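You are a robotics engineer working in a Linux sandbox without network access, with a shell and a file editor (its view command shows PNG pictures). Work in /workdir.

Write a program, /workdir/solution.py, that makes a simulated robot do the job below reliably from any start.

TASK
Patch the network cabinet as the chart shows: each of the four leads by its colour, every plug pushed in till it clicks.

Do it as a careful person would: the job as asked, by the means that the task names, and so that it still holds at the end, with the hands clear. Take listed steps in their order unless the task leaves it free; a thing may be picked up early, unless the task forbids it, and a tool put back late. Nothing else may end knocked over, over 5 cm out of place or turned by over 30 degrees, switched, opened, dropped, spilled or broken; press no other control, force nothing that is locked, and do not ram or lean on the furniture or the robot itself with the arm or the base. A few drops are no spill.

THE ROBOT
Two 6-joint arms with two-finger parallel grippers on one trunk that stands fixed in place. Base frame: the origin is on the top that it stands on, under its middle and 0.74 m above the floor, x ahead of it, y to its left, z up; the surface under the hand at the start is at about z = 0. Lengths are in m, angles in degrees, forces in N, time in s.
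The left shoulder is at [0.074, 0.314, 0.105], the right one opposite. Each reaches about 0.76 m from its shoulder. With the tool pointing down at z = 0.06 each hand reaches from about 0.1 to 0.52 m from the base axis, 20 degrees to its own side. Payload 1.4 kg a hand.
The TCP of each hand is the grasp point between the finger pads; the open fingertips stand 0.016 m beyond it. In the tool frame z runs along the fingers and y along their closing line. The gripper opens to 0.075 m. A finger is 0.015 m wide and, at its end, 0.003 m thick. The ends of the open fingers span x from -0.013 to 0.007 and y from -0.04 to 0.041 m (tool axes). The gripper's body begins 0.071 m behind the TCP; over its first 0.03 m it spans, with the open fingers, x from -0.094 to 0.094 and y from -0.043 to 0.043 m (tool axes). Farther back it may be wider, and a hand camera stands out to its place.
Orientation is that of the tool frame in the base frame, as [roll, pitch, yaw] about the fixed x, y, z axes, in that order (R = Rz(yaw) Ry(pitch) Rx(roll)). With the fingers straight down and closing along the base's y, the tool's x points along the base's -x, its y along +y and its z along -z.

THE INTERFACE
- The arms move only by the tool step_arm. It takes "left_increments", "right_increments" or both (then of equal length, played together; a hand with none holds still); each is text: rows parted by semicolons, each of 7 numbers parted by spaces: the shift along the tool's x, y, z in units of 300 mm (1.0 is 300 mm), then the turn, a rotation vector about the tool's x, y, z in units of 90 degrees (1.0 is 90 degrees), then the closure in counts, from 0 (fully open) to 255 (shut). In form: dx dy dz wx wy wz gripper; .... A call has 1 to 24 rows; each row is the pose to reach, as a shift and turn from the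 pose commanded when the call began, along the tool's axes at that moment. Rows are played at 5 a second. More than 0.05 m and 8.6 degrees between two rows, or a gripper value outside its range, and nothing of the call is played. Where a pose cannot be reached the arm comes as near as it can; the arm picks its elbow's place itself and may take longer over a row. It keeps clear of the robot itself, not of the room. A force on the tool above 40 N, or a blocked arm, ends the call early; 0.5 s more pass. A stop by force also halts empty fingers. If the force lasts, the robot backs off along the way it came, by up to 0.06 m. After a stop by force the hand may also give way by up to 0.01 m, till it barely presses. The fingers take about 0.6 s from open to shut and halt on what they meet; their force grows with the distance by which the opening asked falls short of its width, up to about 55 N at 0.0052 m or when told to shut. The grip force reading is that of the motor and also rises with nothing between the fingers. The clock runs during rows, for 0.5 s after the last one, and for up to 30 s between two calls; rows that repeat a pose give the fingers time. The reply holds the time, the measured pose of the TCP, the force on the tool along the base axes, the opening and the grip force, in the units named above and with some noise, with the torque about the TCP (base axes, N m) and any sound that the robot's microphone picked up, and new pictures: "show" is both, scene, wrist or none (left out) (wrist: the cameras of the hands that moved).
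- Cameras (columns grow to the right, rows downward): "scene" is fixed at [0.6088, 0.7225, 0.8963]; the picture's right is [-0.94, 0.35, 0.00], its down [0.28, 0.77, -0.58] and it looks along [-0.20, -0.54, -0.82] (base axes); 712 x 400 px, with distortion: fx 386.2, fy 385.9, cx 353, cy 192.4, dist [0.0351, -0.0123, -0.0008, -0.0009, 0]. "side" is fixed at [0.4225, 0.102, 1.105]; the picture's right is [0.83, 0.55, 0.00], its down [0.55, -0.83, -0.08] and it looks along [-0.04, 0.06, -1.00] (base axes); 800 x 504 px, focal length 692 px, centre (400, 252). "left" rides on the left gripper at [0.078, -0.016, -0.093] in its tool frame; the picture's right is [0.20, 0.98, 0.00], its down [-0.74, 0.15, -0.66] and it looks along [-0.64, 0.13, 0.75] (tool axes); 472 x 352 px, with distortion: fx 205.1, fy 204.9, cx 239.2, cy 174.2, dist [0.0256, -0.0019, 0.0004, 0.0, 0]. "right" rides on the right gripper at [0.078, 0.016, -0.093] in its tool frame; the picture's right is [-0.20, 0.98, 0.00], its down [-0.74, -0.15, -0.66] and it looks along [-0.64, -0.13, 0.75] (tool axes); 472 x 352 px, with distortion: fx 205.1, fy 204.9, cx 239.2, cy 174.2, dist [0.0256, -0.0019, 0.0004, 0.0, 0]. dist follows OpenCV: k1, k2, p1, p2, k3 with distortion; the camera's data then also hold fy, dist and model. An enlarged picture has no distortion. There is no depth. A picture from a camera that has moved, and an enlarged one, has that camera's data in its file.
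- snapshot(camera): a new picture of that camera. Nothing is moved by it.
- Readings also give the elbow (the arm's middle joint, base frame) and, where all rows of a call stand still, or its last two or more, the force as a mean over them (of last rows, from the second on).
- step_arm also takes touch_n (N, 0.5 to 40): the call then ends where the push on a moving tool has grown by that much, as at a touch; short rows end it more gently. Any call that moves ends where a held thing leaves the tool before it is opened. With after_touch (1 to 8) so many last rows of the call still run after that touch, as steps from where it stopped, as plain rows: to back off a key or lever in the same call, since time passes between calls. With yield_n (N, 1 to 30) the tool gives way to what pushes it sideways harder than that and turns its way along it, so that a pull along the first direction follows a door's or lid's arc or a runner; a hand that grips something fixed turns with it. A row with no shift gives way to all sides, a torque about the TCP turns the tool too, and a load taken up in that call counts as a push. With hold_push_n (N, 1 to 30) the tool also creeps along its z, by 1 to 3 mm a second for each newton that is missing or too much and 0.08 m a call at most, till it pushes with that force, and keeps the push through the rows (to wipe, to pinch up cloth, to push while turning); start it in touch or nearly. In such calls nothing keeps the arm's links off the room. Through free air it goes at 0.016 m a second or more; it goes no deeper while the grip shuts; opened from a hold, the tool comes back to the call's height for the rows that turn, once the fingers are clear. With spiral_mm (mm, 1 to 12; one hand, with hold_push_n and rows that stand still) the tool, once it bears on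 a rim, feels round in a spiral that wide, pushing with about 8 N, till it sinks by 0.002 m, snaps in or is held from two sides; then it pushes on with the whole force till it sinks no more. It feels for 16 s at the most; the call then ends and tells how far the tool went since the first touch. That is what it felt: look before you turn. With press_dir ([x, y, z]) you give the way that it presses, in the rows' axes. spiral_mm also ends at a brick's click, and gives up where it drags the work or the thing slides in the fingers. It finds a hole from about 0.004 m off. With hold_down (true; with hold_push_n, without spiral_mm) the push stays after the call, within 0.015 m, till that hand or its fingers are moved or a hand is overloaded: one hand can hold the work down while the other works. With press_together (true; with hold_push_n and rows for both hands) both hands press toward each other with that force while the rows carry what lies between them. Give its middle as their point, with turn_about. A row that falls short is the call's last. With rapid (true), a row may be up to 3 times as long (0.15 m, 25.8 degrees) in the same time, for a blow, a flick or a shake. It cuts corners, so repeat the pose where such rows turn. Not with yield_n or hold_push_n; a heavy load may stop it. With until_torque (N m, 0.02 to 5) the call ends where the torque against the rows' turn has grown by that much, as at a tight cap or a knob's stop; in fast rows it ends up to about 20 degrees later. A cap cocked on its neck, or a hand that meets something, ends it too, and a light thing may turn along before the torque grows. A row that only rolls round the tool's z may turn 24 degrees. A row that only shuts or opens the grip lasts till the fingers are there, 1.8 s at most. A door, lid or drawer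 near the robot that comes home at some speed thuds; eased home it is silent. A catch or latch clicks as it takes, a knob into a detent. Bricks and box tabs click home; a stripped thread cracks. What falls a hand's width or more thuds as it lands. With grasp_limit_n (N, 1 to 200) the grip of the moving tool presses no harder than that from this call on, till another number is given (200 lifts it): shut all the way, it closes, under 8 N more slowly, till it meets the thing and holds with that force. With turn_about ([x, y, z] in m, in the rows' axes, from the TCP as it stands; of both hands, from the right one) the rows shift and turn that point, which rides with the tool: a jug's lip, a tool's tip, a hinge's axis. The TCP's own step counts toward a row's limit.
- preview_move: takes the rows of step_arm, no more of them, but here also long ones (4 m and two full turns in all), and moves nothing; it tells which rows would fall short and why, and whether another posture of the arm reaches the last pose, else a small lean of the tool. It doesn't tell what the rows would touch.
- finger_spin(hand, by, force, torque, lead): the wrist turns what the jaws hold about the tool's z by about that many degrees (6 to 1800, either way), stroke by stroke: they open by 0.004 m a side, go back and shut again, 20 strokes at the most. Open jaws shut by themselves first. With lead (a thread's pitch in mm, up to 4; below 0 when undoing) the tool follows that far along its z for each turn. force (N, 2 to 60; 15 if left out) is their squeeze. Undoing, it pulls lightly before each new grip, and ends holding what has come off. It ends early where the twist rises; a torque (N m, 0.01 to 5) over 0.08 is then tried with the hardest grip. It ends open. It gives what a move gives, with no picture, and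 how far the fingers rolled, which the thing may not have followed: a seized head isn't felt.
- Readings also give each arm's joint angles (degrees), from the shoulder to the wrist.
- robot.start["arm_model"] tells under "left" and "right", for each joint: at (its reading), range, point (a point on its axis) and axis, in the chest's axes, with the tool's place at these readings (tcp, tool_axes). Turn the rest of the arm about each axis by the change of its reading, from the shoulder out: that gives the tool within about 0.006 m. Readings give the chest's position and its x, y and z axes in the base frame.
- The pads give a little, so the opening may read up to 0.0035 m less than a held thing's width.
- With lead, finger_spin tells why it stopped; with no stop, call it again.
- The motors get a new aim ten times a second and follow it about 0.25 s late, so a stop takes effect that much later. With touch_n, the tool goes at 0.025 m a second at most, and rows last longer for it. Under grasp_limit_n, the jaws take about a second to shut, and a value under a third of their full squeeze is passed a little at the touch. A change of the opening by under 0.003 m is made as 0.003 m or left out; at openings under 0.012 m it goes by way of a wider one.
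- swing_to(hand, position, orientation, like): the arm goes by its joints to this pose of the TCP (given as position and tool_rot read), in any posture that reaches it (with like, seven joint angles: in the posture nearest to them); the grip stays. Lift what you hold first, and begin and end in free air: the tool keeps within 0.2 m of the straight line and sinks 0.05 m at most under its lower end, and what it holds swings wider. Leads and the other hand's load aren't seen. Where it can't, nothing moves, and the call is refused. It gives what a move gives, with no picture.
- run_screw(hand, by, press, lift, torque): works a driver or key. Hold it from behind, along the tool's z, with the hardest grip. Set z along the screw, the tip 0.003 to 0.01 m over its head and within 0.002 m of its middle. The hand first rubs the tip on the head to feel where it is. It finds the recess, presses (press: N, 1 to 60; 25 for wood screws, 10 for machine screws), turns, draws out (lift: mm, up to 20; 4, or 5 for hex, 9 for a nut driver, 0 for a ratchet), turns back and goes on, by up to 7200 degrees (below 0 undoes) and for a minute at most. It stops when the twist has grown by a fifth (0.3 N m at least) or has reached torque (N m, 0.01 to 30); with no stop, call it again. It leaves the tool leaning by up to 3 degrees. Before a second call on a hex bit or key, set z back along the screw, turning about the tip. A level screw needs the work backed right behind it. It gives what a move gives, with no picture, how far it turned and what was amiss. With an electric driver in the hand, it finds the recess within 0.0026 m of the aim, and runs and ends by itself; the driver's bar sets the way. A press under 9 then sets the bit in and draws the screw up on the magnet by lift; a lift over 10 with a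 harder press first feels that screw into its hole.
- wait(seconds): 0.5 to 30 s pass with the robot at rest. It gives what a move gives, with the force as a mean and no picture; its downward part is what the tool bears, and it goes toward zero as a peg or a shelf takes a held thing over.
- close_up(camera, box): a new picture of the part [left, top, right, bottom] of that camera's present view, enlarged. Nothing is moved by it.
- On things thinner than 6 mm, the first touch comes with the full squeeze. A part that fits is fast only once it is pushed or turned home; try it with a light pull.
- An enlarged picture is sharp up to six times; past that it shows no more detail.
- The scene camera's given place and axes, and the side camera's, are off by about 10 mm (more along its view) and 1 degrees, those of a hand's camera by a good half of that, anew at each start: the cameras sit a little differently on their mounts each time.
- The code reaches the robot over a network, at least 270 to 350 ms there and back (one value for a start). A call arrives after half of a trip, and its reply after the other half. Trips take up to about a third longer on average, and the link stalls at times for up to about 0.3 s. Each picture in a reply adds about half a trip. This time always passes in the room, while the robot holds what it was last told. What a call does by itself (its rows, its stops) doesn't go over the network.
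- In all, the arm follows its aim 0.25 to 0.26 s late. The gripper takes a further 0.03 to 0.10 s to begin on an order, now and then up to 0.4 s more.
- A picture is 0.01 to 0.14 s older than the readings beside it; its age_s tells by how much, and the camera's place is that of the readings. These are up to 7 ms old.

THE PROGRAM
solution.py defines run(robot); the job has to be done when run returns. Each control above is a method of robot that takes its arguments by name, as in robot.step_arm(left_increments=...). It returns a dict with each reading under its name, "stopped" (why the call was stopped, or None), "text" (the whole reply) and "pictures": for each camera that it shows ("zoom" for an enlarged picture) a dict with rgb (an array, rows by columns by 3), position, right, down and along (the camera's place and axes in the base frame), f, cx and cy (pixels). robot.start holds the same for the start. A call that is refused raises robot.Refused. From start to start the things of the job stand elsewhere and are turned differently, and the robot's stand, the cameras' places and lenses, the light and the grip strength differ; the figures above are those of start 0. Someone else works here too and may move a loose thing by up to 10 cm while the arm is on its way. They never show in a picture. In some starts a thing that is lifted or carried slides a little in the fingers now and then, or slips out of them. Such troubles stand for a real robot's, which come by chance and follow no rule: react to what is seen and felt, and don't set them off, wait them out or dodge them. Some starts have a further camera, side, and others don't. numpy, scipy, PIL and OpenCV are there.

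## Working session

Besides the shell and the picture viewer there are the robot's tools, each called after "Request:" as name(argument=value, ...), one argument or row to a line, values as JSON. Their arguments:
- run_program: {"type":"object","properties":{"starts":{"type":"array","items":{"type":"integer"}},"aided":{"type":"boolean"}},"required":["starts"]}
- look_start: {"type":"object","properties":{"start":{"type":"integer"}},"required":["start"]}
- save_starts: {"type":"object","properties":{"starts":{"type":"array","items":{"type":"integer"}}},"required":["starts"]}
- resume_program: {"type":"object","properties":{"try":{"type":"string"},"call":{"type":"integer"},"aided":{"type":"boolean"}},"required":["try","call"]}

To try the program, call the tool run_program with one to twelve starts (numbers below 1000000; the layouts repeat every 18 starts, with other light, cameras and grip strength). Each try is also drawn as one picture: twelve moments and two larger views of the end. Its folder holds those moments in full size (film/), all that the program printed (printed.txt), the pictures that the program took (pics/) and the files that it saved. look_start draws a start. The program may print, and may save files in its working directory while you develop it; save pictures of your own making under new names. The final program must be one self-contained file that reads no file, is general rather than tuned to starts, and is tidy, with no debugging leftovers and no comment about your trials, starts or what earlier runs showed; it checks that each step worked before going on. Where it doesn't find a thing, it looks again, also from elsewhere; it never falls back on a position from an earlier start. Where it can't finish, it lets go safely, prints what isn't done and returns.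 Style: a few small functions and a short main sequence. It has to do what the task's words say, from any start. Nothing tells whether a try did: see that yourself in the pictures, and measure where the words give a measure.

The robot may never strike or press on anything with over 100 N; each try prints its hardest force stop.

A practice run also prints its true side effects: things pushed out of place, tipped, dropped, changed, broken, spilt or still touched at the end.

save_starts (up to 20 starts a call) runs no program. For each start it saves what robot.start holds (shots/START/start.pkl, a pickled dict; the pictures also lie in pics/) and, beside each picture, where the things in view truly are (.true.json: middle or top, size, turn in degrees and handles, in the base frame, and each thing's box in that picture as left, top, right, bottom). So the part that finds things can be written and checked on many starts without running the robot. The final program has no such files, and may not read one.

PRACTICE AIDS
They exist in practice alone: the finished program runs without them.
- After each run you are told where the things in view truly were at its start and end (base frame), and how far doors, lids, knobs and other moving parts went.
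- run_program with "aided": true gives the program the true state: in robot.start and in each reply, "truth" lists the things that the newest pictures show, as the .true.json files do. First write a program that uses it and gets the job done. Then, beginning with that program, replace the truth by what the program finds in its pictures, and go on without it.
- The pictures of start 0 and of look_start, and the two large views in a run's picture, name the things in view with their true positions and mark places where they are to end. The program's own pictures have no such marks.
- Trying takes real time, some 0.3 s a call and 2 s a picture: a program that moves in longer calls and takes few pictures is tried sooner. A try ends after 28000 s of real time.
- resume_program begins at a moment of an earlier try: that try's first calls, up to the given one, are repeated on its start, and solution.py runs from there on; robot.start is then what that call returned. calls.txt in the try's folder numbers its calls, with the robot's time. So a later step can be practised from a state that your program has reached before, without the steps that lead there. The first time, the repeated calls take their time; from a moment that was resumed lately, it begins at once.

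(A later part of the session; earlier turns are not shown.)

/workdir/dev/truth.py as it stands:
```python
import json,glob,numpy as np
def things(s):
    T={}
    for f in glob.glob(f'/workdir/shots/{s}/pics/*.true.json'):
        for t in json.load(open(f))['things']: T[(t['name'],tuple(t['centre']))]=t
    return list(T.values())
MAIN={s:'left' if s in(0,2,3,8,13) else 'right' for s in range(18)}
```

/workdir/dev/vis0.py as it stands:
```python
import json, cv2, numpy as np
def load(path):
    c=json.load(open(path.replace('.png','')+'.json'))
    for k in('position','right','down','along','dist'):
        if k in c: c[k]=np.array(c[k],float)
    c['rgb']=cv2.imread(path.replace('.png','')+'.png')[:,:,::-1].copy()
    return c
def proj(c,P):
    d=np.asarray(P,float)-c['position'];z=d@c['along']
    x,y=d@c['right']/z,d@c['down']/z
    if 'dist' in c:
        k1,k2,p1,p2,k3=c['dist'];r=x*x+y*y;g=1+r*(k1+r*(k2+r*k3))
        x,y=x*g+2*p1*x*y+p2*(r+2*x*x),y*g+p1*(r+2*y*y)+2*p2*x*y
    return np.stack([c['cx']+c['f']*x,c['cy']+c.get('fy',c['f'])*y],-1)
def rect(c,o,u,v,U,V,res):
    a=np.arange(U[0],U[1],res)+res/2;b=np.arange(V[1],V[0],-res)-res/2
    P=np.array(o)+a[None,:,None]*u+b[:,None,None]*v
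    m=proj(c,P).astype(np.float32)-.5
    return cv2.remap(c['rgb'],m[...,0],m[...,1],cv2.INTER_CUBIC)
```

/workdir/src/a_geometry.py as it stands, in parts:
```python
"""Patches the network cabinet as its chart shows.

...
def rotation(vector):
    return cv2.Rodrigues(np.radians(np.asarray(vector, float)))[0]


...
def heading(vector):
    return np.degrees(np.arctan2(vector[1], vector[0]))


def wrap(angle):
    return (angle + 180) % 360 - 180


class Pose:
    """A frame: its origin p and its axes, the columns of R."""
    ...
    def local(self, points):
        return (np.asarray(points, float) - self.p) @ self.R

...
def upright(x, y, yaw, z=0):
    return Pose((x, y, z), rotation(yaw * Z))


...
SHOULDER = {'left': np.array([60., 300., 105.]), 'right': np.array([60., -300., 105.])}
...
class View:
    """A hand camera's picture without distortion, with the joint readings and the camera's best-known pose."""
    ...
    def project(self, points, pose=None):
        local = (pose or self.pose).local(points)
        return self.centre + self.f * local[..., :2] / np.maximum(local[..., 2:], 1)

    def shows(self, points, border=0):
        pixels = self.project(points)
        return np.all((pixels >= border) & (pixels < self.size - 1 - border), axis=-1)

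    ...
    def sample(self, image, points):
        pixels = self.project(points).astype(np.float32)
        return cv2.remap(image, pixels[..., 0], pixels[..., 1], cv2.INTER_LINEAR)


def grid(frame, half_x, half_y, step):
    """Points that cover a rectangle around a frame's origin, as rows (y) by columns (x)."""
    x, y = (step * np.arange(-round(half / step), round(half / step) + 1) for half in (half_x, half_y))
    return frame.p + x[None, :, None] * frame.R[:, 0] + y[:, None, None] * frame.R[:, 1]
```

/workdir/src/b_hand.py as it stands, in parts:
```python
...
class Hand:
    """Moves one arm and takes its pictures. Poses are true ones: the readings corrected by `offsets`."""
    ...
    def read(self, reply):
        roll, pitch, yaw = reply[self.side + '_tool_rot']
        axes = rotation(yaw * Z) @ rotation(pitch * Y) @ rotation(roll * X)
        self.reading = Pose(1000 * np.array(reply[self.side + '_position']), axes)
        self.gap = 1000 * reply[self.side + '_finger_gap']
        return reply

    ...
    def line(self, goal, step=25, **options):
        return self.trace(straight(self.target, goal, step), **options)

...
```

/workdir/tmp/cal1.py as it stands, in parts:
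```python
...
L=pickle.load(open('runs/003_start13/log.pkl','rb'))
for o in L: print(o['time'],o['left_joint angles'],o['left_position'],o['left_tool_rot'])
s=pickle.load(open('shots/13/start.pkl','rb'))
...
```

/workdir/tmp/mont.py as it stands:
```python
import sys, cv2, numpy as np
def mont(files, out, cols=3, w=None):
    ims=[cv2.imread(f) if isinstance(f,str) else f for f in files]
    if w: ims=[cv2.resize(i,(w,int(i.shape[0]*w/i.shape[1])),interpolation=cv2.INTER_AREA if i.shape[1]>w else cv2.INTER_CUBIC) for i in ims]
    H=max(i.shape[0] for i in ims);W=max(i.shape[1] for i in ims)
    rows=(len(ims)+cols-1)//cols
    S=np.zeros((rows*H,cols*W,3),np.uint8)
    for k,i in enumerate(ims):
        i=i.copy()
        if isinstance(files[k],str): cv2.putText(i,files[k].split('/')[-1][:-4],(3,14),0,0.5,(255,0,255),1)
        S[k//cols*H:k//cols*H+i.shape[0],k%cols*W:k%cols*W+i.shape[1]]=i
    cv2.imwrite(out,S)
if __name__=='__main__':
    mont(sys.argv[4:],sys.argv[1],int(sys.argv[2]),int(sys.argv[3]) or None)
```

```bash
cd /workdir; ls runs/011_start7/film; cat runs/011_start7/calls.txt | cut -c1-150; cat > dev/logs.py <<'E'
import pickle
def calls(run):
    out=[]
    with open(f'/workdir/runs/{run}/log.pkl','rb') as f:
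        while True:
            try: out.append(pickle.load(f))
            except EOFError: return out
E
python3 - <<'E'
import sys; sys.path.insert(0,'dev')
from logs import *
for n,k,o in calls('011_start7'):
    print(n,o.get('time'),[ (t['centre'],t['yaw']) for t in o.get('truth',[]) if t['name']=='patch chart'],o.get('left_contact_force'))
E
python3 tmp/mont.py tmp/m.png 3 600 $(ls runs/011_start7/film/*.png | head -6)
```

```text
00_0s.png
01_0s.png
02_7s.png
03_7s.png
04_7s.png
05_12s.png
06_12s.png
07_17s.png
08_17s.png
09_17s.png
10_20s.png
11_20s.png
1 0.2 s snapshot
2 2.4 s step_arm
3 2.7 s snapshot
4 4.6 s step_arm
5 4.9 s snapshot
6 7.1 s step_arm
7 7.4 s snapshot
8 9.2 s step_arm
9 9.7 s snapshot
10 10.2 s snapshot
11 12.3 s step_arm
12 12.6 s snapshot
13 14.5 s step_arm
14 14.8 s snapshot
15 17.2 s step_arm
16 17.5 s snapshot
17 19.3 s step_arm
18 19.6 s snapshot
start 0.0 [([0.587, 0.089, 0.133], -37.0)] [0.1, 1.1, -0.2]
snapshot None [([0.587, 0.089, 0.133], -37.0)] None
step_arm 2.4 [([0.581, 0.084, 0.133], -35.0)] [2.4, 0.1, 1.1]
snapshot None [([0.581, 0.084, 0.133], -35.0)] None
step_arm 4.6 [([0.581, 0.084, 0.133], -35.0)] [-1.8, 0.0, -1.2]
snapshot None [([0.581, 0.084, 0.133], -35.0)] None
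step_arm 7.1 [([0.581, 0.084, 0.133], -35.0)] [1.5, -0.7, 2.1]
snapshot None [([0.581, 0.084, 0.133], -35.0)] None
step_arm 9.2 [([0.581, 0.084, 0.133], -35.0)] [-0.4, 0.2, -4.0]
snapshot None [([0.581, 0.084, 0.133], -35.0)] None
snapshot None [([0.581, 0.084, 0.133], -35.0)] None
step_arm 12.3 [([0.581, 0.084, 0.133], -35.0)] [-0.4, -0.1, -2.1]
snapshot None [([0.581, 0.084, 0.133], -35.0)] None
step_arm 14.5 [([0.581, 0.084, 0.133], -35.0)] [-1.4, -0.4, -1.9]
snapshot None [([0.581, 0.084, 0.133], -35.0)] None
step_arm 17.2 [([0.581, 0.084, 0.133], -35.0)] [-1.1, -0.7, -2.3]
snapshot None [([0.581, 0.084, 0.133], -35.0)] None
step_arm 19.3 [([0.581, 0.084, 0.133], -35.0)] [-1.7, -0.3, -2.2]
snapshot None [([0.581, 0.084, 0.133], -35.0)] None
```

View /workdir/tmp/m.png

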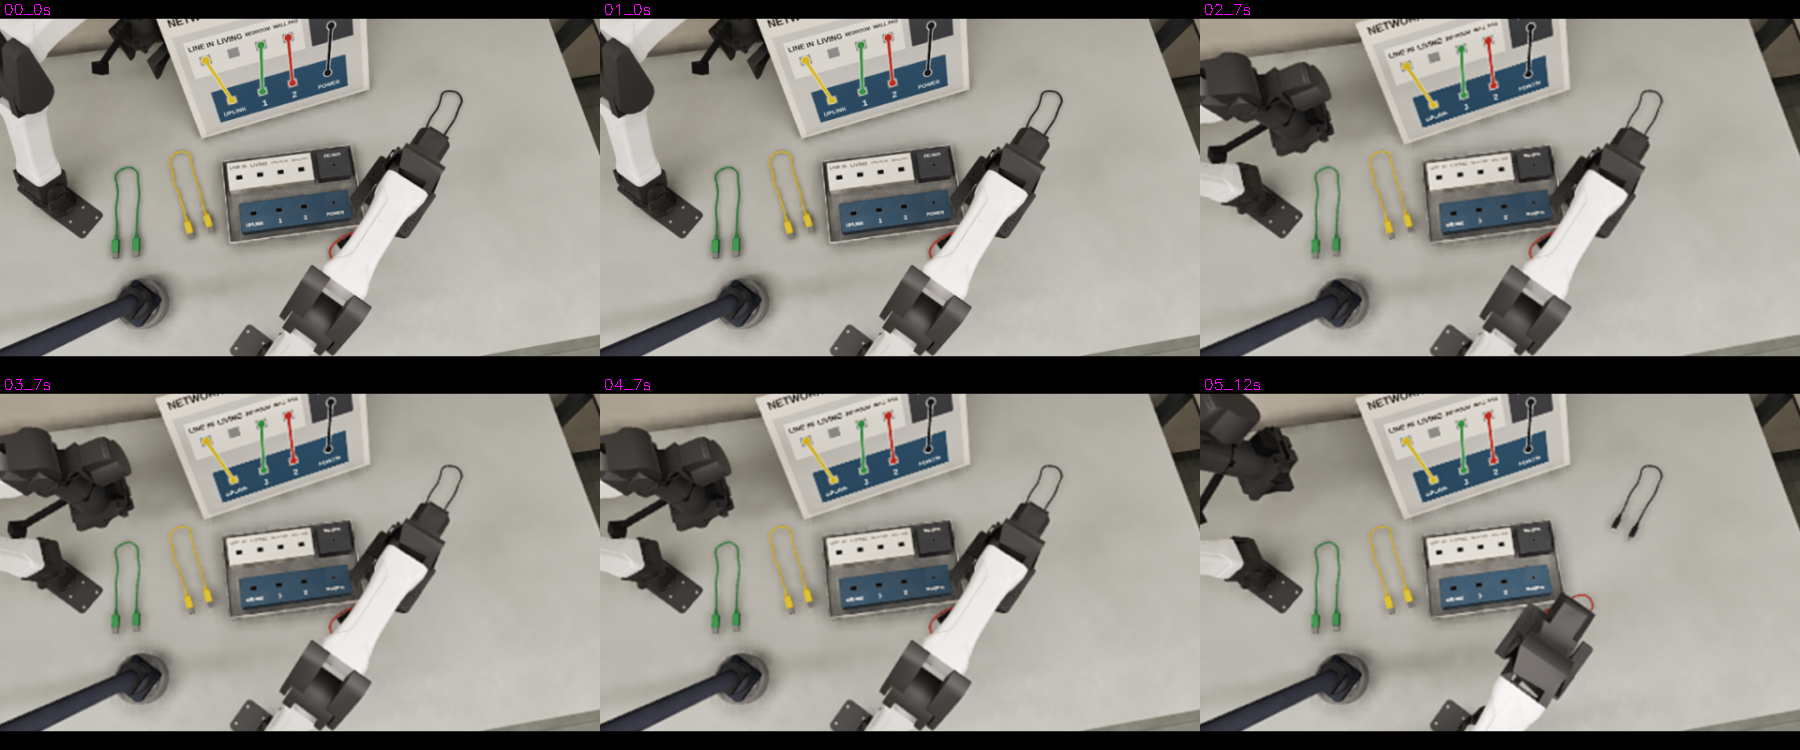

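```bash
cd /workdir; F=""; for s in 0 2; do F="$F $(ls runs/011_start$s/pics/*left.png | tail -4)"; done; for s in 1 9 17; do F="$F $(ls runs/011_start$s/pics/*right.png | tail -4)"; done; python3 tmp/mont.py tmp/m.png 4 472 $F
```

```text
(no output)
```

View /workdir/tmp/m.png

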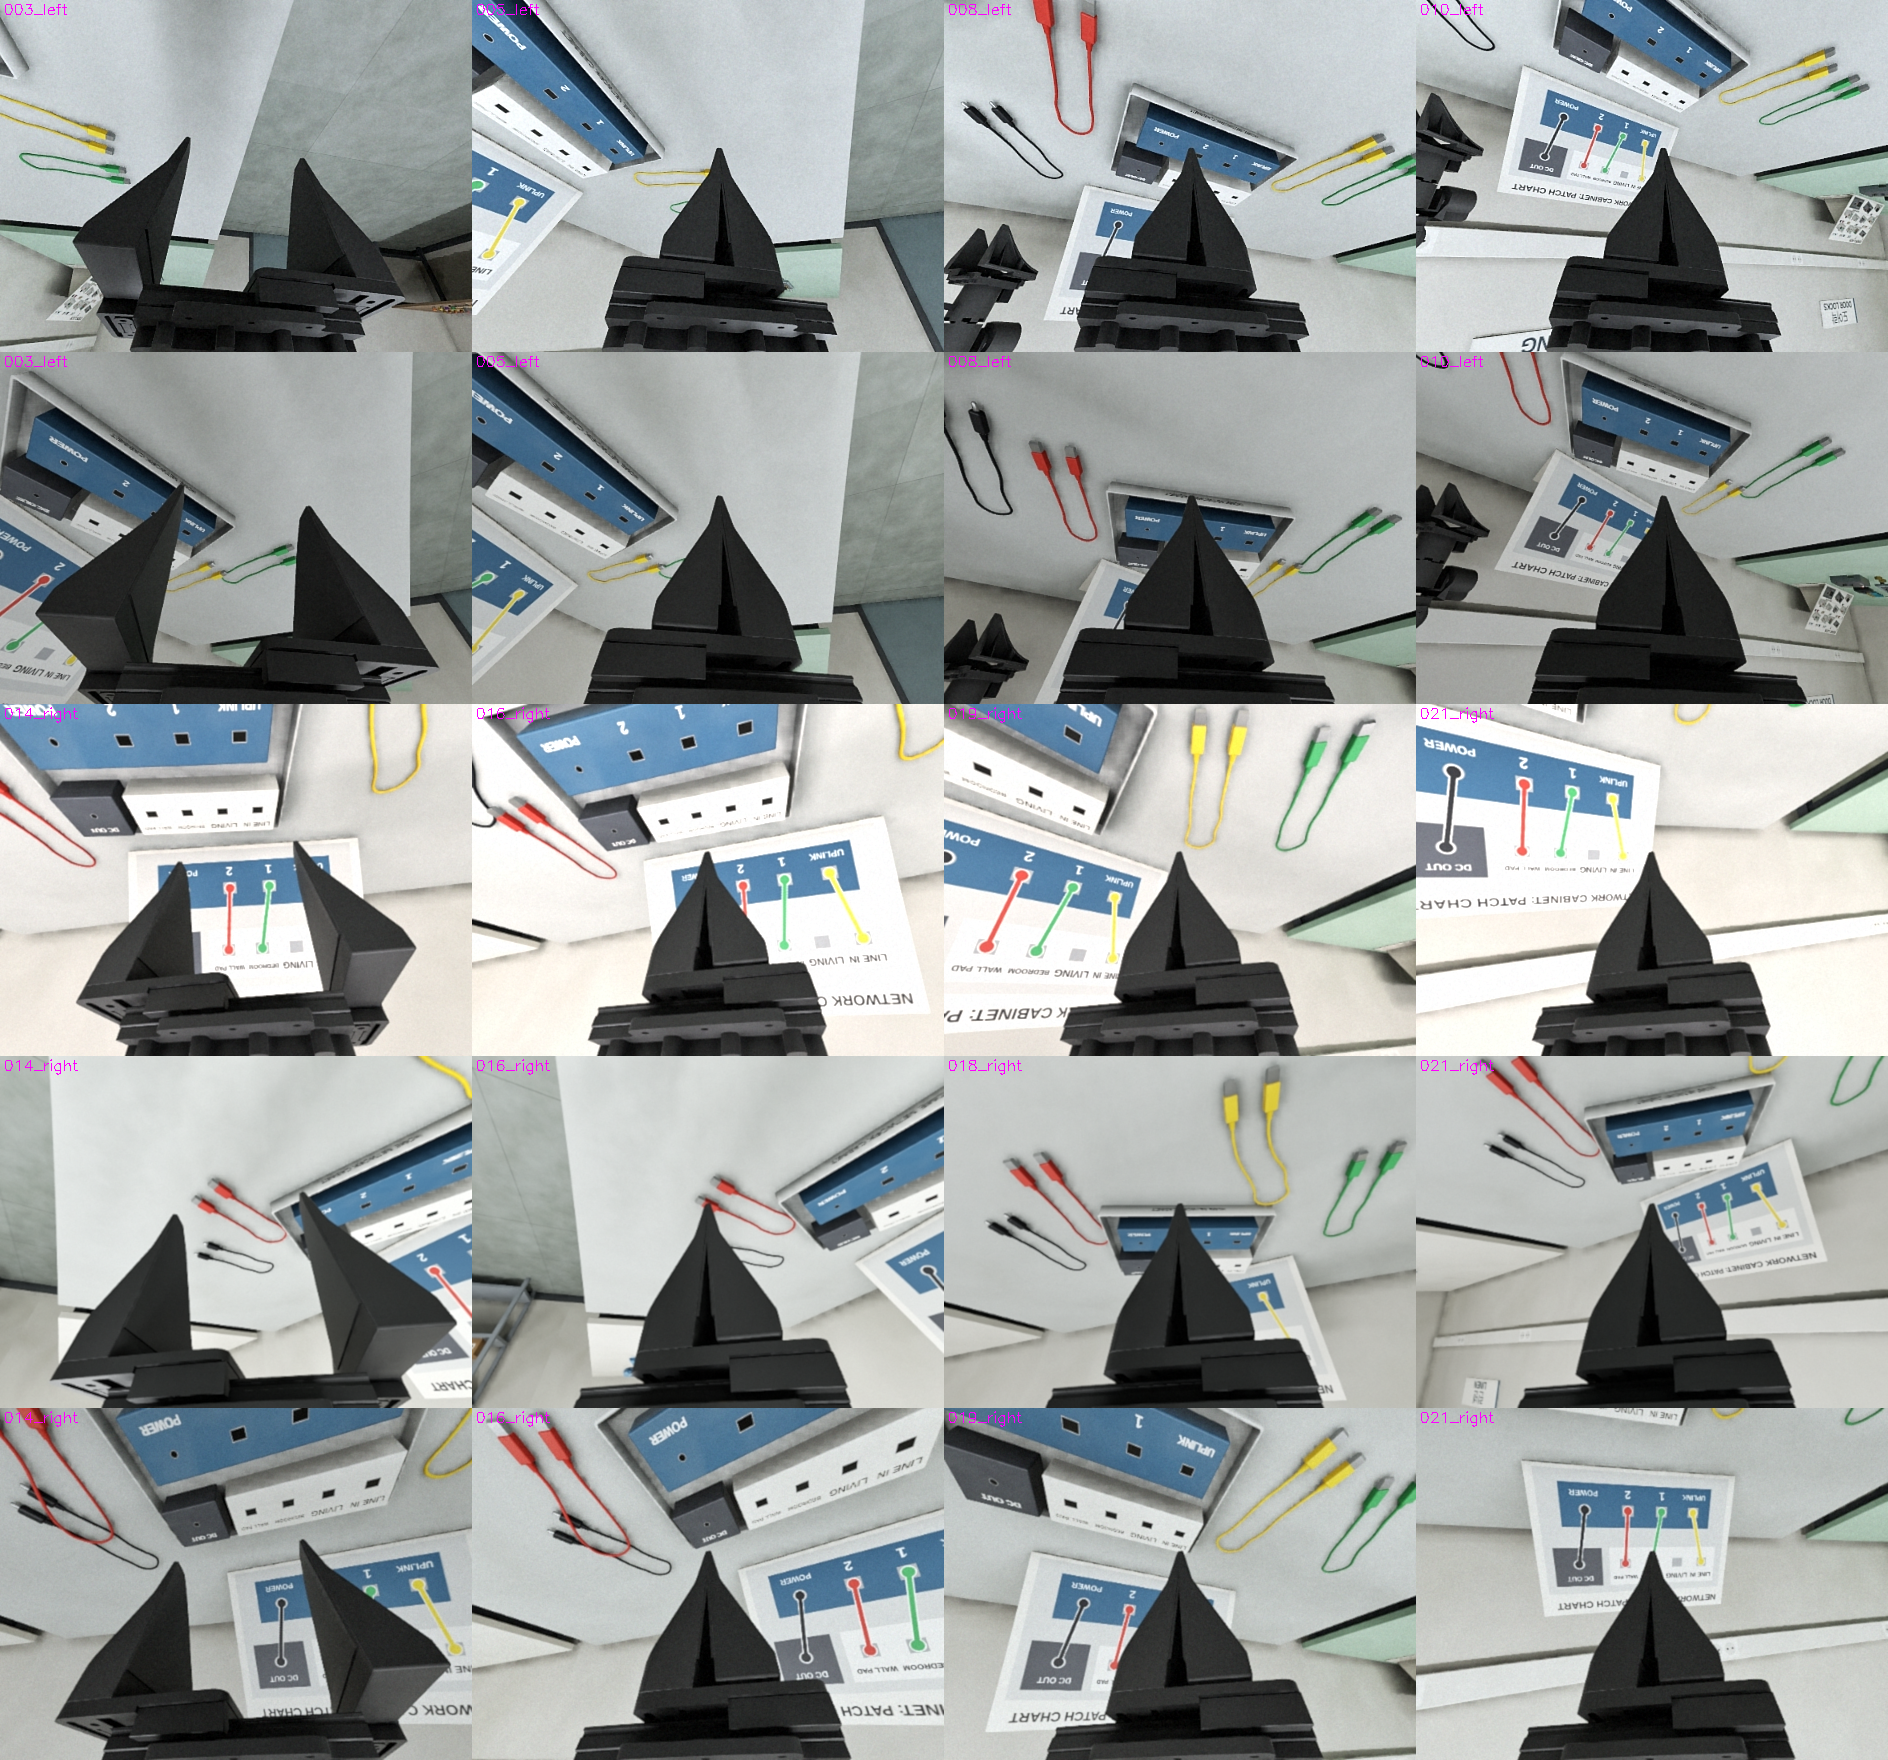

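```bash
cd /workdir; cat > dev/off.py <<'E'
"""offline helpers"""
import sys,glob,pickle,importlib,types,numpy as np,cv2
sys.path[:0]=['/workdir/dev','/workdir/tmp']
from logs import calls
from mont import mont
exec(''.join(open(f).read() for f in sorted(glob.glob('/workdir/src/[a-y]_*.py'))))
np.set_printoptions(suppress=True,precision=1,linewidth=220)
def replay(run):
    """hands and the list of (call index, side, view)"""
    L=calls(run);r=types.SimpleNamespace(start=L[0][2]);H={s:Hand(r,s) for s in('left','right')};V=[]
    for i,(n,k,o) in enumerate(L):
        if 'left_position' in o:
            for h in H.values(): h.read(o)
        for name,p in o.get('pictures',{}).items():
            side=k.get('camera') if name=='zoom' else name
            if side in H: v=View(H[side],p);v.index=i;v.truth=o.get('truth');V.append(v)
    return L,H,V
def true_pose(L,name):
    t=[t for t in L[0][2]['truth'] if t['name']==name][0]
    return upright(t['centre'][0]*1e3,t['centre'][1]*1e3,t['yaw'])
def runs(n): return sorted([r.split('/')[-1] for r in glob.glob(f'/workdir/runs/{n}_*')],key=lambda r:int(r.split('start')[1]))
E
cat > tmp/fi.py <<'E'
exec(open('/workdir/dev/off.py').read())
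def fingertip(views, near):
    """Pixel of the finger's end nearest to `near`"""
    bright = np.max([v.rgb.max(axis=2) for v in views], axis=0)
    size=30;k=4
    patch=cv2.resize(cv2.getRectSubPix(bright,(2*size+1,2*size+1),tuple(near),patchType=cv2.CV_32F),None,fx=k,fy=k,interpolation=cv2.INTER_CUBIC)
    dark,light=np.percentile(patch,[3,70])
    _,parts=cv2.connectedComponents((patch<(dark+light)/2).astype(np.uint8))
    low=parts[-1][parts[-1]>0]
    y,x=np.nonzero(parts==np.bincount(low).argmax())
    end=y<y.min()+4*k
    return near+(np.array([x[end].mean(),y[end].mean()])+.5)/k-.5-size
out=[]
for run in runs('011'):
    L,H,V=replay(run)
    for side,h in H.items():
        vs=[v for v in V if v.hand is h];op=[v for v in vs if v.gap>70];cl=[v for v in vs if v.gap<5]
        pts=np.array([[3,-39,14.5],[3,39,14.5],[3,0,14.5]])
        v=op[0];px=np.array([fingertip(w,v.project(p,h.mount)) for w,p in zip((op,op,cl),pts)])
        r=least_squares(lambda x:(v.project(pts,h.mount+x)-px).ravel(),np.zeros(3))
        print(run,side,op[0].gap,cl[0].gap,h.mount.p,r.x,np.round(r.fun,2));out.append(r.x*[1,1 if side=='left' else -1,1])
print(np.mean(out,0),np.std(out,0))
import json
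vs=[]
for f in('004_left','006_left'):
    c=json.load(open(f'runs/003_start13/pics/{f}.json'));c['rgb']=cv2.imread(f'runs/003_start13/pics/{f}.png');vs.append(View(H['left'],c))
for v,g in zip(vs,(39,8.5)):
    print([fingertip([v],v.project([3,s*g*k,14.5],H['left'].mount)) for s in(-1,1) for k in (1,)])
E
python3 tmp/fi.py; grep -m3 -n "gap 0.01" runs/003_start13/printed.txt | cut -c1-200
```

```text
011_start0 left 74.89999999999999 0.0 [ 78.1 -16.5 -94.3] [-0.5 -4.1 -4. ] [ 0.   0.5  0.2 -0.5 -0.2 -0.1]
011_start0 right 74.89999999999999 0.0 [ 77.8  15.8 -93.5] [-8.4  1.6 -1.9] [ 0.   0.2 -0.1 -0.4  0.1  0.2]
011_start1 left 74.89999999999999 0.0 [ 78.  -16.9 -94.3] [-14.9   2.1   8.4] [-1.3 -8.9 -6.5 17.1  7.7 -7. ]
011_start1 right 74.89999999999999 0.0 [ 77.6  15.4 -93.6] [-0.5  2.5 -3.6] [-0.2 -0.6  0.1  0.7  0.1 -0.1]
011_start2 left 75.0 0.0 [ 78.  -16.4 -94.2] [-11.   -0.8   7.8] [ 0.6 -0.1  0.6  0.3 -1.2 -0.2]
011_start2 right 75.0 0.0 [ 77.7  15.7 -93.8] [ 1.5 -2.   4.5] [-0.1 -0.5  0.   0.2  0.1  0.2]
011_start4 left 75.0 0.0 [ 77.5 -16.8 -94.2] [-6.6  5.6  6.8] [ 0.1  0.1  0.2 -0.3 -0.3  0.1]
011_start4 right 75.0 0.0 [ 77.9  15.3 -93.7] [-6.  -3.5 11.1] [-0.1 -0.2 -0.1  0.   0.1  0.1]
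011_start5 left 75.0 0.0 [ 77.7 -16.7 -94. ] [-2.7 -8.2  2. ] [ 0.   0.1  0.1 -0.4 -0.1  0.3]
011_start5 right 75.0 0.0 [ 77.9  15.3 -93.5] [-6.3  2.8 -1. ] [-0.1 -0.4  0.1  0.6  0.  -0.3]
011_start6 left 75.0 0.0 [ 77.5 -16.8 -94.3] [-1.8  3.8 -0.5] [ 0.1  0.4  0.2 -0.5 -0.3  0.1]
011_start6 right 75.0 0.0 [ 77.7  15.7 -93.8] [ 19.2   3.5 -20.1] [ 4.5  1.4  2.8 -5.5 -7.3  4.3]
011_start7 left 74.89999999999999 0.0 [ 77.8 -16.6 -94.1] [-0.3  0.   6.1] [ 0.1 -0.3  0.   0.3 -0.1  0. ]
011_start7 right 74.89999999999999 0.0 [ 77.8  15.5 -93.5] [ 4.7  1.8 -1.9] [-0.2 -0.1 -0.2  0.2  0.4 -0.1]
011_start9 left 74.89999999999999 0.0 [ 77.4 -16.6 -94.5] [ 1.6 -7.1 -3.8] [ 0.2 -0.5  0.1  0.4 -0.3  0.1]
011_start9 right 74.89999999999999 0.0 [ 77.8  15.4 -93.7] [-8.1 -0.2  7.6] [-0.4  0.1 -0.4 -0.2  0.7  0.1]
011_start12 left 75.0 0.0 [ 77.7 -16.9 -94.1] [4.7 3.  5.6] [-0.   0.1  0.  -0.1  0.  -0. ]
011_start12 right 75.0 0.0 [ 78.1  15.4 -93.5] [-10.9   0.1  15.8] [-0.1  0.2 -0.1 -0.3  0.2  0.1]
011_start13 left 75.0 0.0 [ 77.9 -16.6 -93.9] [-0.3  5.9  4.1] [ 0.1 -0.6 -0.   0.5 -0.1  0.1]
011_start13 right 75.0 0.0 [ 77.6  15.4 -93.5] [-13.9   0.7  12.1] [-0.2 -0.8 -0.   0.5  0.2  0.2]
011_start15 left 75.0 0.0 [ 78.  -16.9 -94.4] [-16.2   3.    8.9] [-0.8 -7.9 -5.6 15.7  6.2 -6.7]
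011_start15 right 75.0 0.0 [ 77.9  15.6 -93.7] [-9.5  4.9  3.7] [-0.1 -0.2 -0.   0.   0.1  0.2]
011_start17 left 74.89999999999999 0.0 [ 77.5 -16.3 -94.3] [-5.4  0.8  3.2] [ 0.1 -0.2  0.1  0.1 -0.2  0.1]
011_start17 right 74.89999999999999 0.0 [ 77.6  15.6 -93.9] [-8.2 -0.1  3.4] [-0.1  0.1 -0.1 -0.1  0.2  0. ]
[-4.2 -0.3  3.1] [7.6 3.6 7.1]
[array([174.6, 144.2]), array([290.3, 163.7])]
[array([244.7, 156.9]), array([245. , 156.9])]
3:play t 4.6 p [0.3791 0.3301 0.0994] err [-0.9  0.1 -0.6] [-0.1  0.2 -0.3] F [3.7 0.3 0.4] gap 0.0144 0.1 q [-6.  20.7 85.9 73.6 89.9  3.8]  {"left joints allow a turn about the tool's z of": [120.0,
4:play t 8.8 p [0.379  0.3294 0.1   ] err [-1.  -0.6  0. ] [ 0.   0.2 -0.6] F [4.5 1.  1.4] gap 0.0144 0.0 q [-12.5  14.1  94.3  71.7  90.   67. ]  {"left joints allow a turn about the tool's z of": [
```

```bash
cd /workdir; cat > tmp/fi.py <<'E'
exec(open('/workdir/dev/off.py').read())
ims=[]
for run,side in(('011_start1','left'),('011_start15','left'),('011_start6','right')):
    L,H,V=replay(run);h=H[side]
    vs=[v for v in V if v.hand is h];op=[v for v in vs if v.gap>70];cl=[v for v in vs if v.gap<5]
    for w in(op,cl): ims.append(cv2.cvtColor(np.max([v.rgb.max(axis=2) for v in w],axis=0)[90:240,120:360],cv2.COLOR_GRAY2BGR))
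mont(ims,'tmp/m.png',2,600)
E
python3 tmp/fi.py
```

```text
(no output)
```

View /workdir/tmp/m.png

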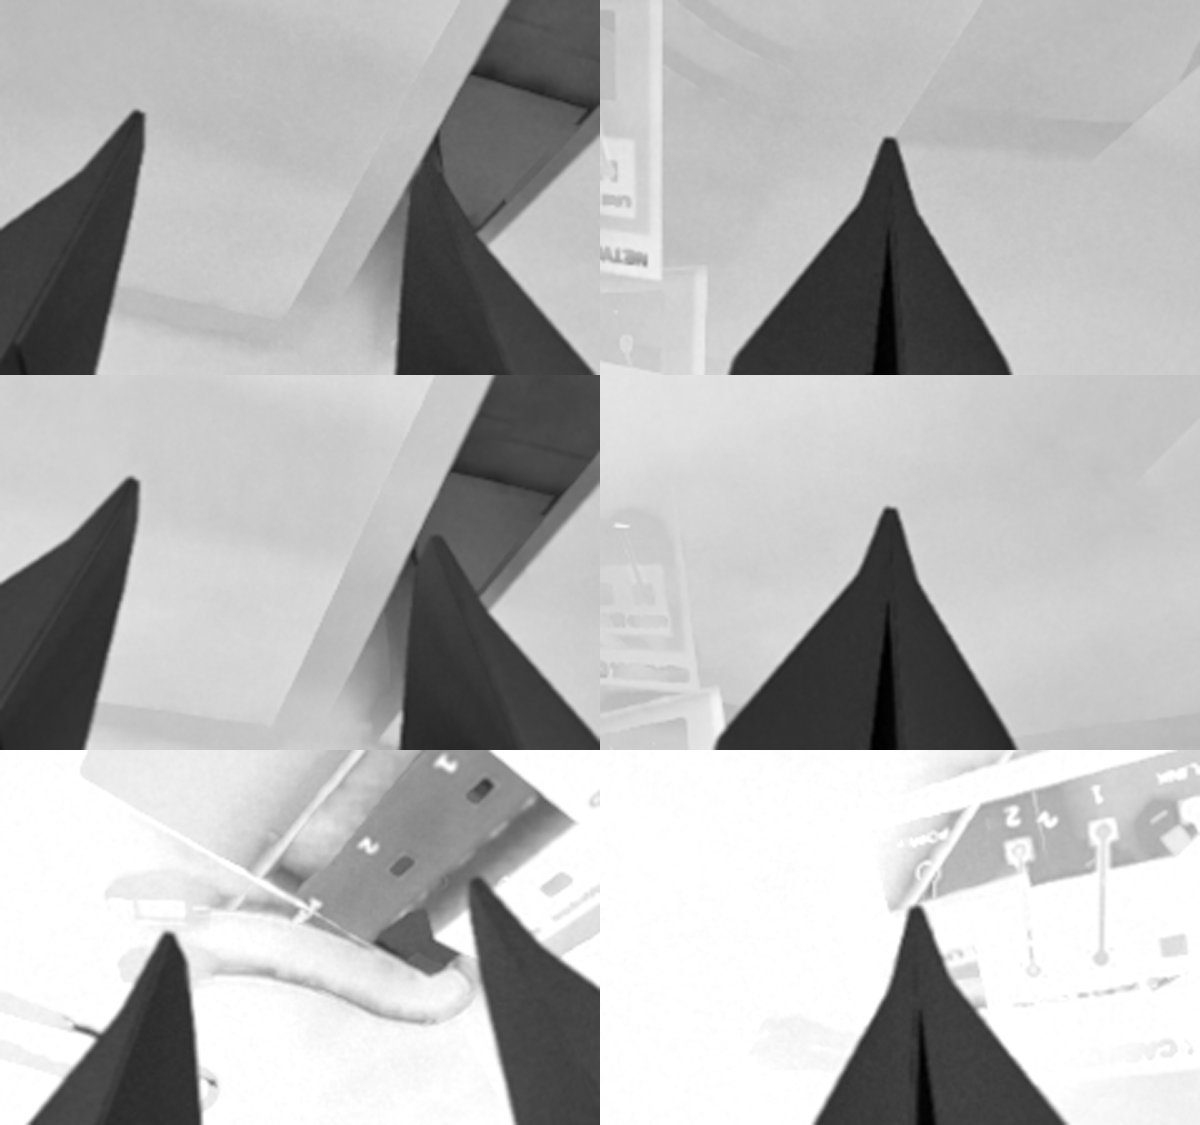

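```bash
cd /workdir; cat > src/c_cabinet.py <<'E'
# ------------------------------------------------------------------ seeing the cabinet

FACE = 42  # height of the boxes' tops
SWITCH, PANEL, SUPPLY = (-120, 120, -78, -14), (-137, 53, 18, 82), (66, 138, 18, 82)
SOCKETS = {'UPLINK': (-90, -40), '1': (-35, -40), '2': (20, -40), 'POWER': (85, -40), 'LINE IN': (-112, 45),
           'LIVING': (-66, 45), 'BEDROOM': (-20, 45), 'WALL PAD': (26, 45), 'DC OUT': (100, 45)}
ROUND = ('POWER', 'DC OUT')


def socket_place(name):
    return np.array([*SOCKETS[name], FACE], float)


def balanced(view):
    """The picture with the table's grey brought to (1, 1, 1)."""
    rgb = view.rgb.astype(np.float32)
    light = rgb.min(axis=2)
    grey = (light > .6 * np.percentile(light, 90)) & (light > .75 * rgb.max(axis=2))
    return rgb / (np.median(rgb[grey], axis=0) if grey.any() else 200)


def blueness(rgb):
    red, green, blue = np.moveaxis(rgb, -1, 0)
    return np.clip(np.minimum(blue - red, 2 * (blue - green)) / (blue + red + .1) / .25 - .2, 0, 1)


def inside(points, box, margin=0):
    x, y = points[..., 0], points[..., 1]
    return (x > box[0] - margin) & (x < box[1] + margin) & (y > box[2] - margin) & (y < box[3] + margin)


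def guess_cabinet(view):
    """Where the pattern of the three boxes fits the picture best, as (score, the cabinet's frame)."""
    step, rgb = 5, balanced(view)
    points = grid(Pose((*SHOULDER[view.hand.side][:2] + (250, 0), FACE)), 400, 450, step)
    blue = view.sample(blueness(rgb), points)
    dark = view.sample(np.clip(1.6 - 2 * rgb.max(axis=2), 0, 1) * (1 - blueness(rgb)), points)
    white = view.sample(np.clip(4 * rgb.min(axis=2) - 2.6, 0, 1), points)
    best = (0, None)
    for yaw in range(-180, 0, 4):
        spots = upright(0, 0, yaw).local(grid(Pose(), 180, 180, step))
        switch, panel, supply = (inside(spots, box).astype(np.float32) for box in (SWITCH, PANEL, SUPPLY))
        around = inside(spots, (-150, 150, -125, 100)) & ~inside(spots, (-125, 125, -100, -10))
        score = (cv2.filter2D(blue, -1, (switch - 1.5 * around).astype(np.float32)) + .3 * cv2.filter2D(white, -1, panel)
                 + .3 * cv2.filter2D(dark, -1, supply)) / switch.sum()
        row, column = np.unravel_index(score.argmax(), score.shape)
        if score.max() > best[0]:
            best = (score.max(), upright(*points[row, column, :2], yaw))
    return best


def socket_contrast(view, points, step, is_round):
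    """For each of a grid's points: how much darker a socket there is than its rim, in the mean and on its worst side."""
    grey = view.sample(np.log(view.rgb.mean(axis=2, dtype=np.float32) + 20), points)
    x, y, _ = np.moveaxis(grid(Pose(), 9, 7, step), -1, 0)
    across = abs(x) - abs(y) - (0 if is_round else 2)
    out = np.hypot(x, y) - 3.1 if is_round else np.maximum(abs(x) - 6.5, abs(y) - 4.5)
    edge = out * np.exp(-.5 * (out / max(.6, step)) ** 2)
    sides = []
    for part in ((across > 0) & (x > 0), (across > 0) & (x < 0), (across <= 0) & (y > 0), (across <= 0) & (y < 0)):
        rim, hole = np.maximum(edge * part, 0), np.maximum(-edge * part, 0)
        sides.append(cv2.filter2D(grey, -1, (rim / rim.sum() - hole / hole.sum()).astype(np.float32)))
    seen = cv2.erode(view.shows(points).astype(np.uint8), np.ones(x.shape, np.uint8))
    return np.mean(sides, axis=0) * seen, np.min(sides, axis=0) * seen


def peak(score):
    """Row and column of a map's highest point, between the samples."""
    row, column = np.unravel_index(score[1:-1, 1:-1].argmax(), np.subtract(score.shape, 2))
    lines = score[row:row + 3, column + 1], score[row + 1, column:column + 3]
    return np.array([row, column]) + 1 + [np.clip((a - c) / min(2 * (a - 2 * b + c), -1e-9), -1, 1) for a, b, c in lines]


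def find_socket(view, cabinet, name, radius, shift=(0, 0, 0)):
    """The pixel of a socket's middle, looked for within `radius` of where it should be, or None."""
    step = .25
    frame = Pose(cabinet(socket_place(name) + shift), cabinet.R)
    points = grid(frame, radius + 9, radius + 9, step)
    mean, worst = socket_contrast(view, points, step, name in ROUND)
    near = np.linalg.norm(points - frame.p, axis=-1) < radius
    spot = peak(np.where(near, mean + worst, 0))
    row, column = np.round(spot).astype(int)
    if worst[row, column] < max(.04, .35 * mean[row, column]) or not near[row - 1:row + 2, column - 1:column + 2].all():
        return None
    spot = peak(mean[row - 3:row + 4, column - 3:column + 4]) + (row - 3, column - 3)
    return view.project(points[0, 0] + step * frame.R[:, :2] @ spot[::-1])


def find_sockets(view, cabinet, search):
    """Pixels of the sockets by name; the whole pattern may lie up to `search` from where it should."""
    points = grid(cabinet + FACE * Z, 150 + search, 80 + search, 1)
    maps = [np.clip(socket_contrast(view, points, 1, kind)[1], 0, .25) for kind in (False, True)]
    maps = [cv2.GaussianBlur(cv2.dilate(each, np.ones((5, 5), np.uint8)), (0, 0), 1.5) for each in maps]
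    places, best = np.array([socket_place(name) - FACE * Z for name in SOCKETS]), (-1, None)
    for yaw in np.linspace(-.25, .25, 9) * search:
        for scale in 1 + np.linspace(-.003, .003, 7) * search:
            for squeeze in 1 + np.linspace(-.003, .003, 3) * search:
                moved = np.round(places * (scale, scale * squeeze, 0) @ rotation(yaw * Z).T).astype(int)
                total = sum(maps[name in ROUND][80 + v:81 + v + 2 * search, 150 + u:151 + u + 2 * search]
                            for name, (u, v, _) in zip(SOCKETS, moved))
                if total.max() > best[0]:
                    row, column = np.unravel_index(total.argmax(), total.shape)
                    best = (total.max(), moved + (column - search, row - search, 0) - places)
    found = {name: find_socket(view, cabinet, name, 5, shift) for name, shift in zip(SOCKETS, best[1])}
    return {name: pixel for name, pixel in found.items() if pixel is not None}


def socket_errors(view, cabinet, sockets, pose):
    places = cabinet([socket_place(name) for name in sockets])
    return (view.project(places, pose) - list(sockets.values())).ravel()


def agreeing(view, cabinet, sockets):
    """Those of the found sockets that fit one pose of the camera."""
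    while len(sockets) >= 5:
        def misfit(x):
            return np.r_[socket_errors(view, cabinet, sockets, view.pose @ Pose(x[:3], rotation(x[3:]))), x / (3 * [60] + 3 * [10])]
        errors = np.linalg.norm(least_squares(misfit, np.zeros(6)).fun[:-6].reshape(-1, 2), axis=1)
        if errors.max() < .7:
            return sockets
        sockets = {name: pixel for (name, pixel), error in zip(sockets.items(), errors) if error < errors.max()}
    return {}


E
cat > tmp/t1.py <<'E'
exec(open('/workdir/dev/off.py').read())
import time
from truth import MAIN
for run in runs('011'):
    L,H,V=replay(run);T=true_pose(L,'network cabinet');s=run+' '+MAIN[int(run.split('start')[1])][0];t=time.time()
    for side in H:
      for v in [v for v in V if v.hand.side==side][3:]:
        sc,c=guess_cabinet(v)
        if c is None: s+=' |none';continue
        e=T.local(c.p);n=len(agreeing(v,c,find_sockets(v,c,30))) if sc>.3 else -1
        s+=' |%s %.2f (%d,%d,%d) %d'%(side[0],sc,e[0],e[1],wrap(heading(c.R[:,0])-heading(T.R[:,0])),n)
    print(s,'%.1f'%(time.time()-t))
E
python3 tmp/t1.py
```

```text
011_start0 l |l 0.97 (-15,-19,3) 7 |l 0.90 (-4,-29,3) 5 |l 0.99 (-4,-22,3) 8 |r 0.75 (48,275,-13) 0 |r 0.59 (61,-7,7) 0 |r 0.72 (22,298,3) 0 2.1
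011_start1 r |l 0.33 (-875,27,71) 0 |l 0.33 (-603,136,11) 0 |l 0.34 (-363,154,23) 0 |r 0.89 (-8,-12,-1) 8 |r 0.42 (-150,-70,51) 0 |r 0.42 (9,258,3) 0 2.0
011_start2 l |l 0.86 (-4,10,-9) 6 |l 0.55 (-85,52,-17) 0 |l 0.71 (4,44,-5) 6 |r 0.33 (437,233,55) 0 |r 0.54 (18,-21,19) 0 |r 0.52 (18,-21,15) 0 2.0
011_start4 r |l 0.33 (-867,-114,65) 0 |l 0.60 (-108,-21,25) 0 |l 0.69 (-99,-17,25) 0 |r 1.03 (-3,1,-3) 8 |r 1.12 (-1,-3,-3) 8 |r 0.52 (-13,-2,1) 5 2.0
011_start5 r |l 0.36 (-68,278,53) 0 |l 0.65 (-27,-18,-27) 0 |l 0.70 (-23,-21,-31) 0 |r 0.92 (8,-4,1) 8 |r 0.61 (1,-6,5) 0 |r 1.02 (6,1,-3) 9 2.0
011_start6 r |l 0.35 (-237,275,32) 0 |l 0.41 (-207,-8,16) 0 |l 0.70 (38,277,-12) 0 |r 1.02 (19,8,0) 8 |r 1.07 (1,12,-4) 8 |r 0.86 (8,19,-4) 8 2.1
011_start7 r |l 0.45 (8,301,19) 0 |l 0.63 (-16,10,-1) 0 |l 0.62 (-2,10,-1) 0 |r 0.70 (-8,-17,3) 0 |r 0.90 (-11,-21,3) 7 |r 0.92 (-4,-21,-1) 8 2.0
011_start9 r |l 0.33 (-639,286,42) 0 |l 0.69 (0,0,2) 0 |l 0.69 (12,0,-2) 0 |r 0.66 (65,279,-106) 0 |r 0.63 (-119,6,-2) 0 |r 0.98 (-2,6,2) 8 2.1
011_start12 r |l 0.40 (-149,348,36) 0 |l 0.58 (-174,350,44) 0 |l 0.56 (-69,-26,-60) 0 |r 1.00 (-6,-1,4) 8 |r 0.97 (3,2,4) 7 |r 1.06 (4,-11,0) 9 2.0
011_start13 l |l 0.77 (-87,14,-1) 5 |l 1.02 (7,10,3) 7 |l 0.82 (-6,17,3) 8 |r 0.32 (308,332,75) 0 |r 0.59 (21,3,3) 0 |r 0.65 (-91,258,-5) 0 2.1
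011_start15 r |l 0.32 (-887,-191,6) 0 |l 0.33 (-564,-8,6) 0 |l 0.29 (-496,231,46) -1 |r 1.00 (6,-3,2) 8 |r 0.76 (-49,2,2) 5 |r 0.36 (-226,240,86) 0 1.9
011_start17 r |l 0.33 (-851,249,39) 0 |l 0.58 (-163,3,-17) 0 |l 0.40 (-237,302,59) 0 |r 0.57 (-18,-14,-1) 7 |r 0.75 (-4,-19,3) 8 |r 0.34 (-12,291,3) 0 2.1
```

```bash
cd /workdir; cat > tmp/t2.py <<'E'
exec(open('/workdir/dev/off.py').read())
import vis0
from truth import things
ims=[]
for s in(1,2,3,4):
    c=vis0.load(f'shots/{s}/pics/000_side');t=[t for t in things(s) if t['name']=='patch chart'][0]
    F=upright(t['centre'][0]*1e3,t['centre'][1]*1e3,t['yaw'])@Pose((0,-96.5,2),rotation(62*X))
    im=vis0.rect(c,F.p/1e3,F.R[:,0],F.R[:,1],(-.23,.23),(-.02,.32),.0005)[:,:,::-1].copy()
    for x in range(-200,201,50): cv2.line(im,(460+2*x,0),(460+2*x,680),(255,0,255),1)
    for y in range(0,301,50): cv2.line(im,(0,640-2*y),(920,640-2*y),(255,0,255),1)
    ims.append(im)
mont(ims,'tmp/m.png',2,800)
E
python3 tmp/t2.py
```

```text
(no output)
```

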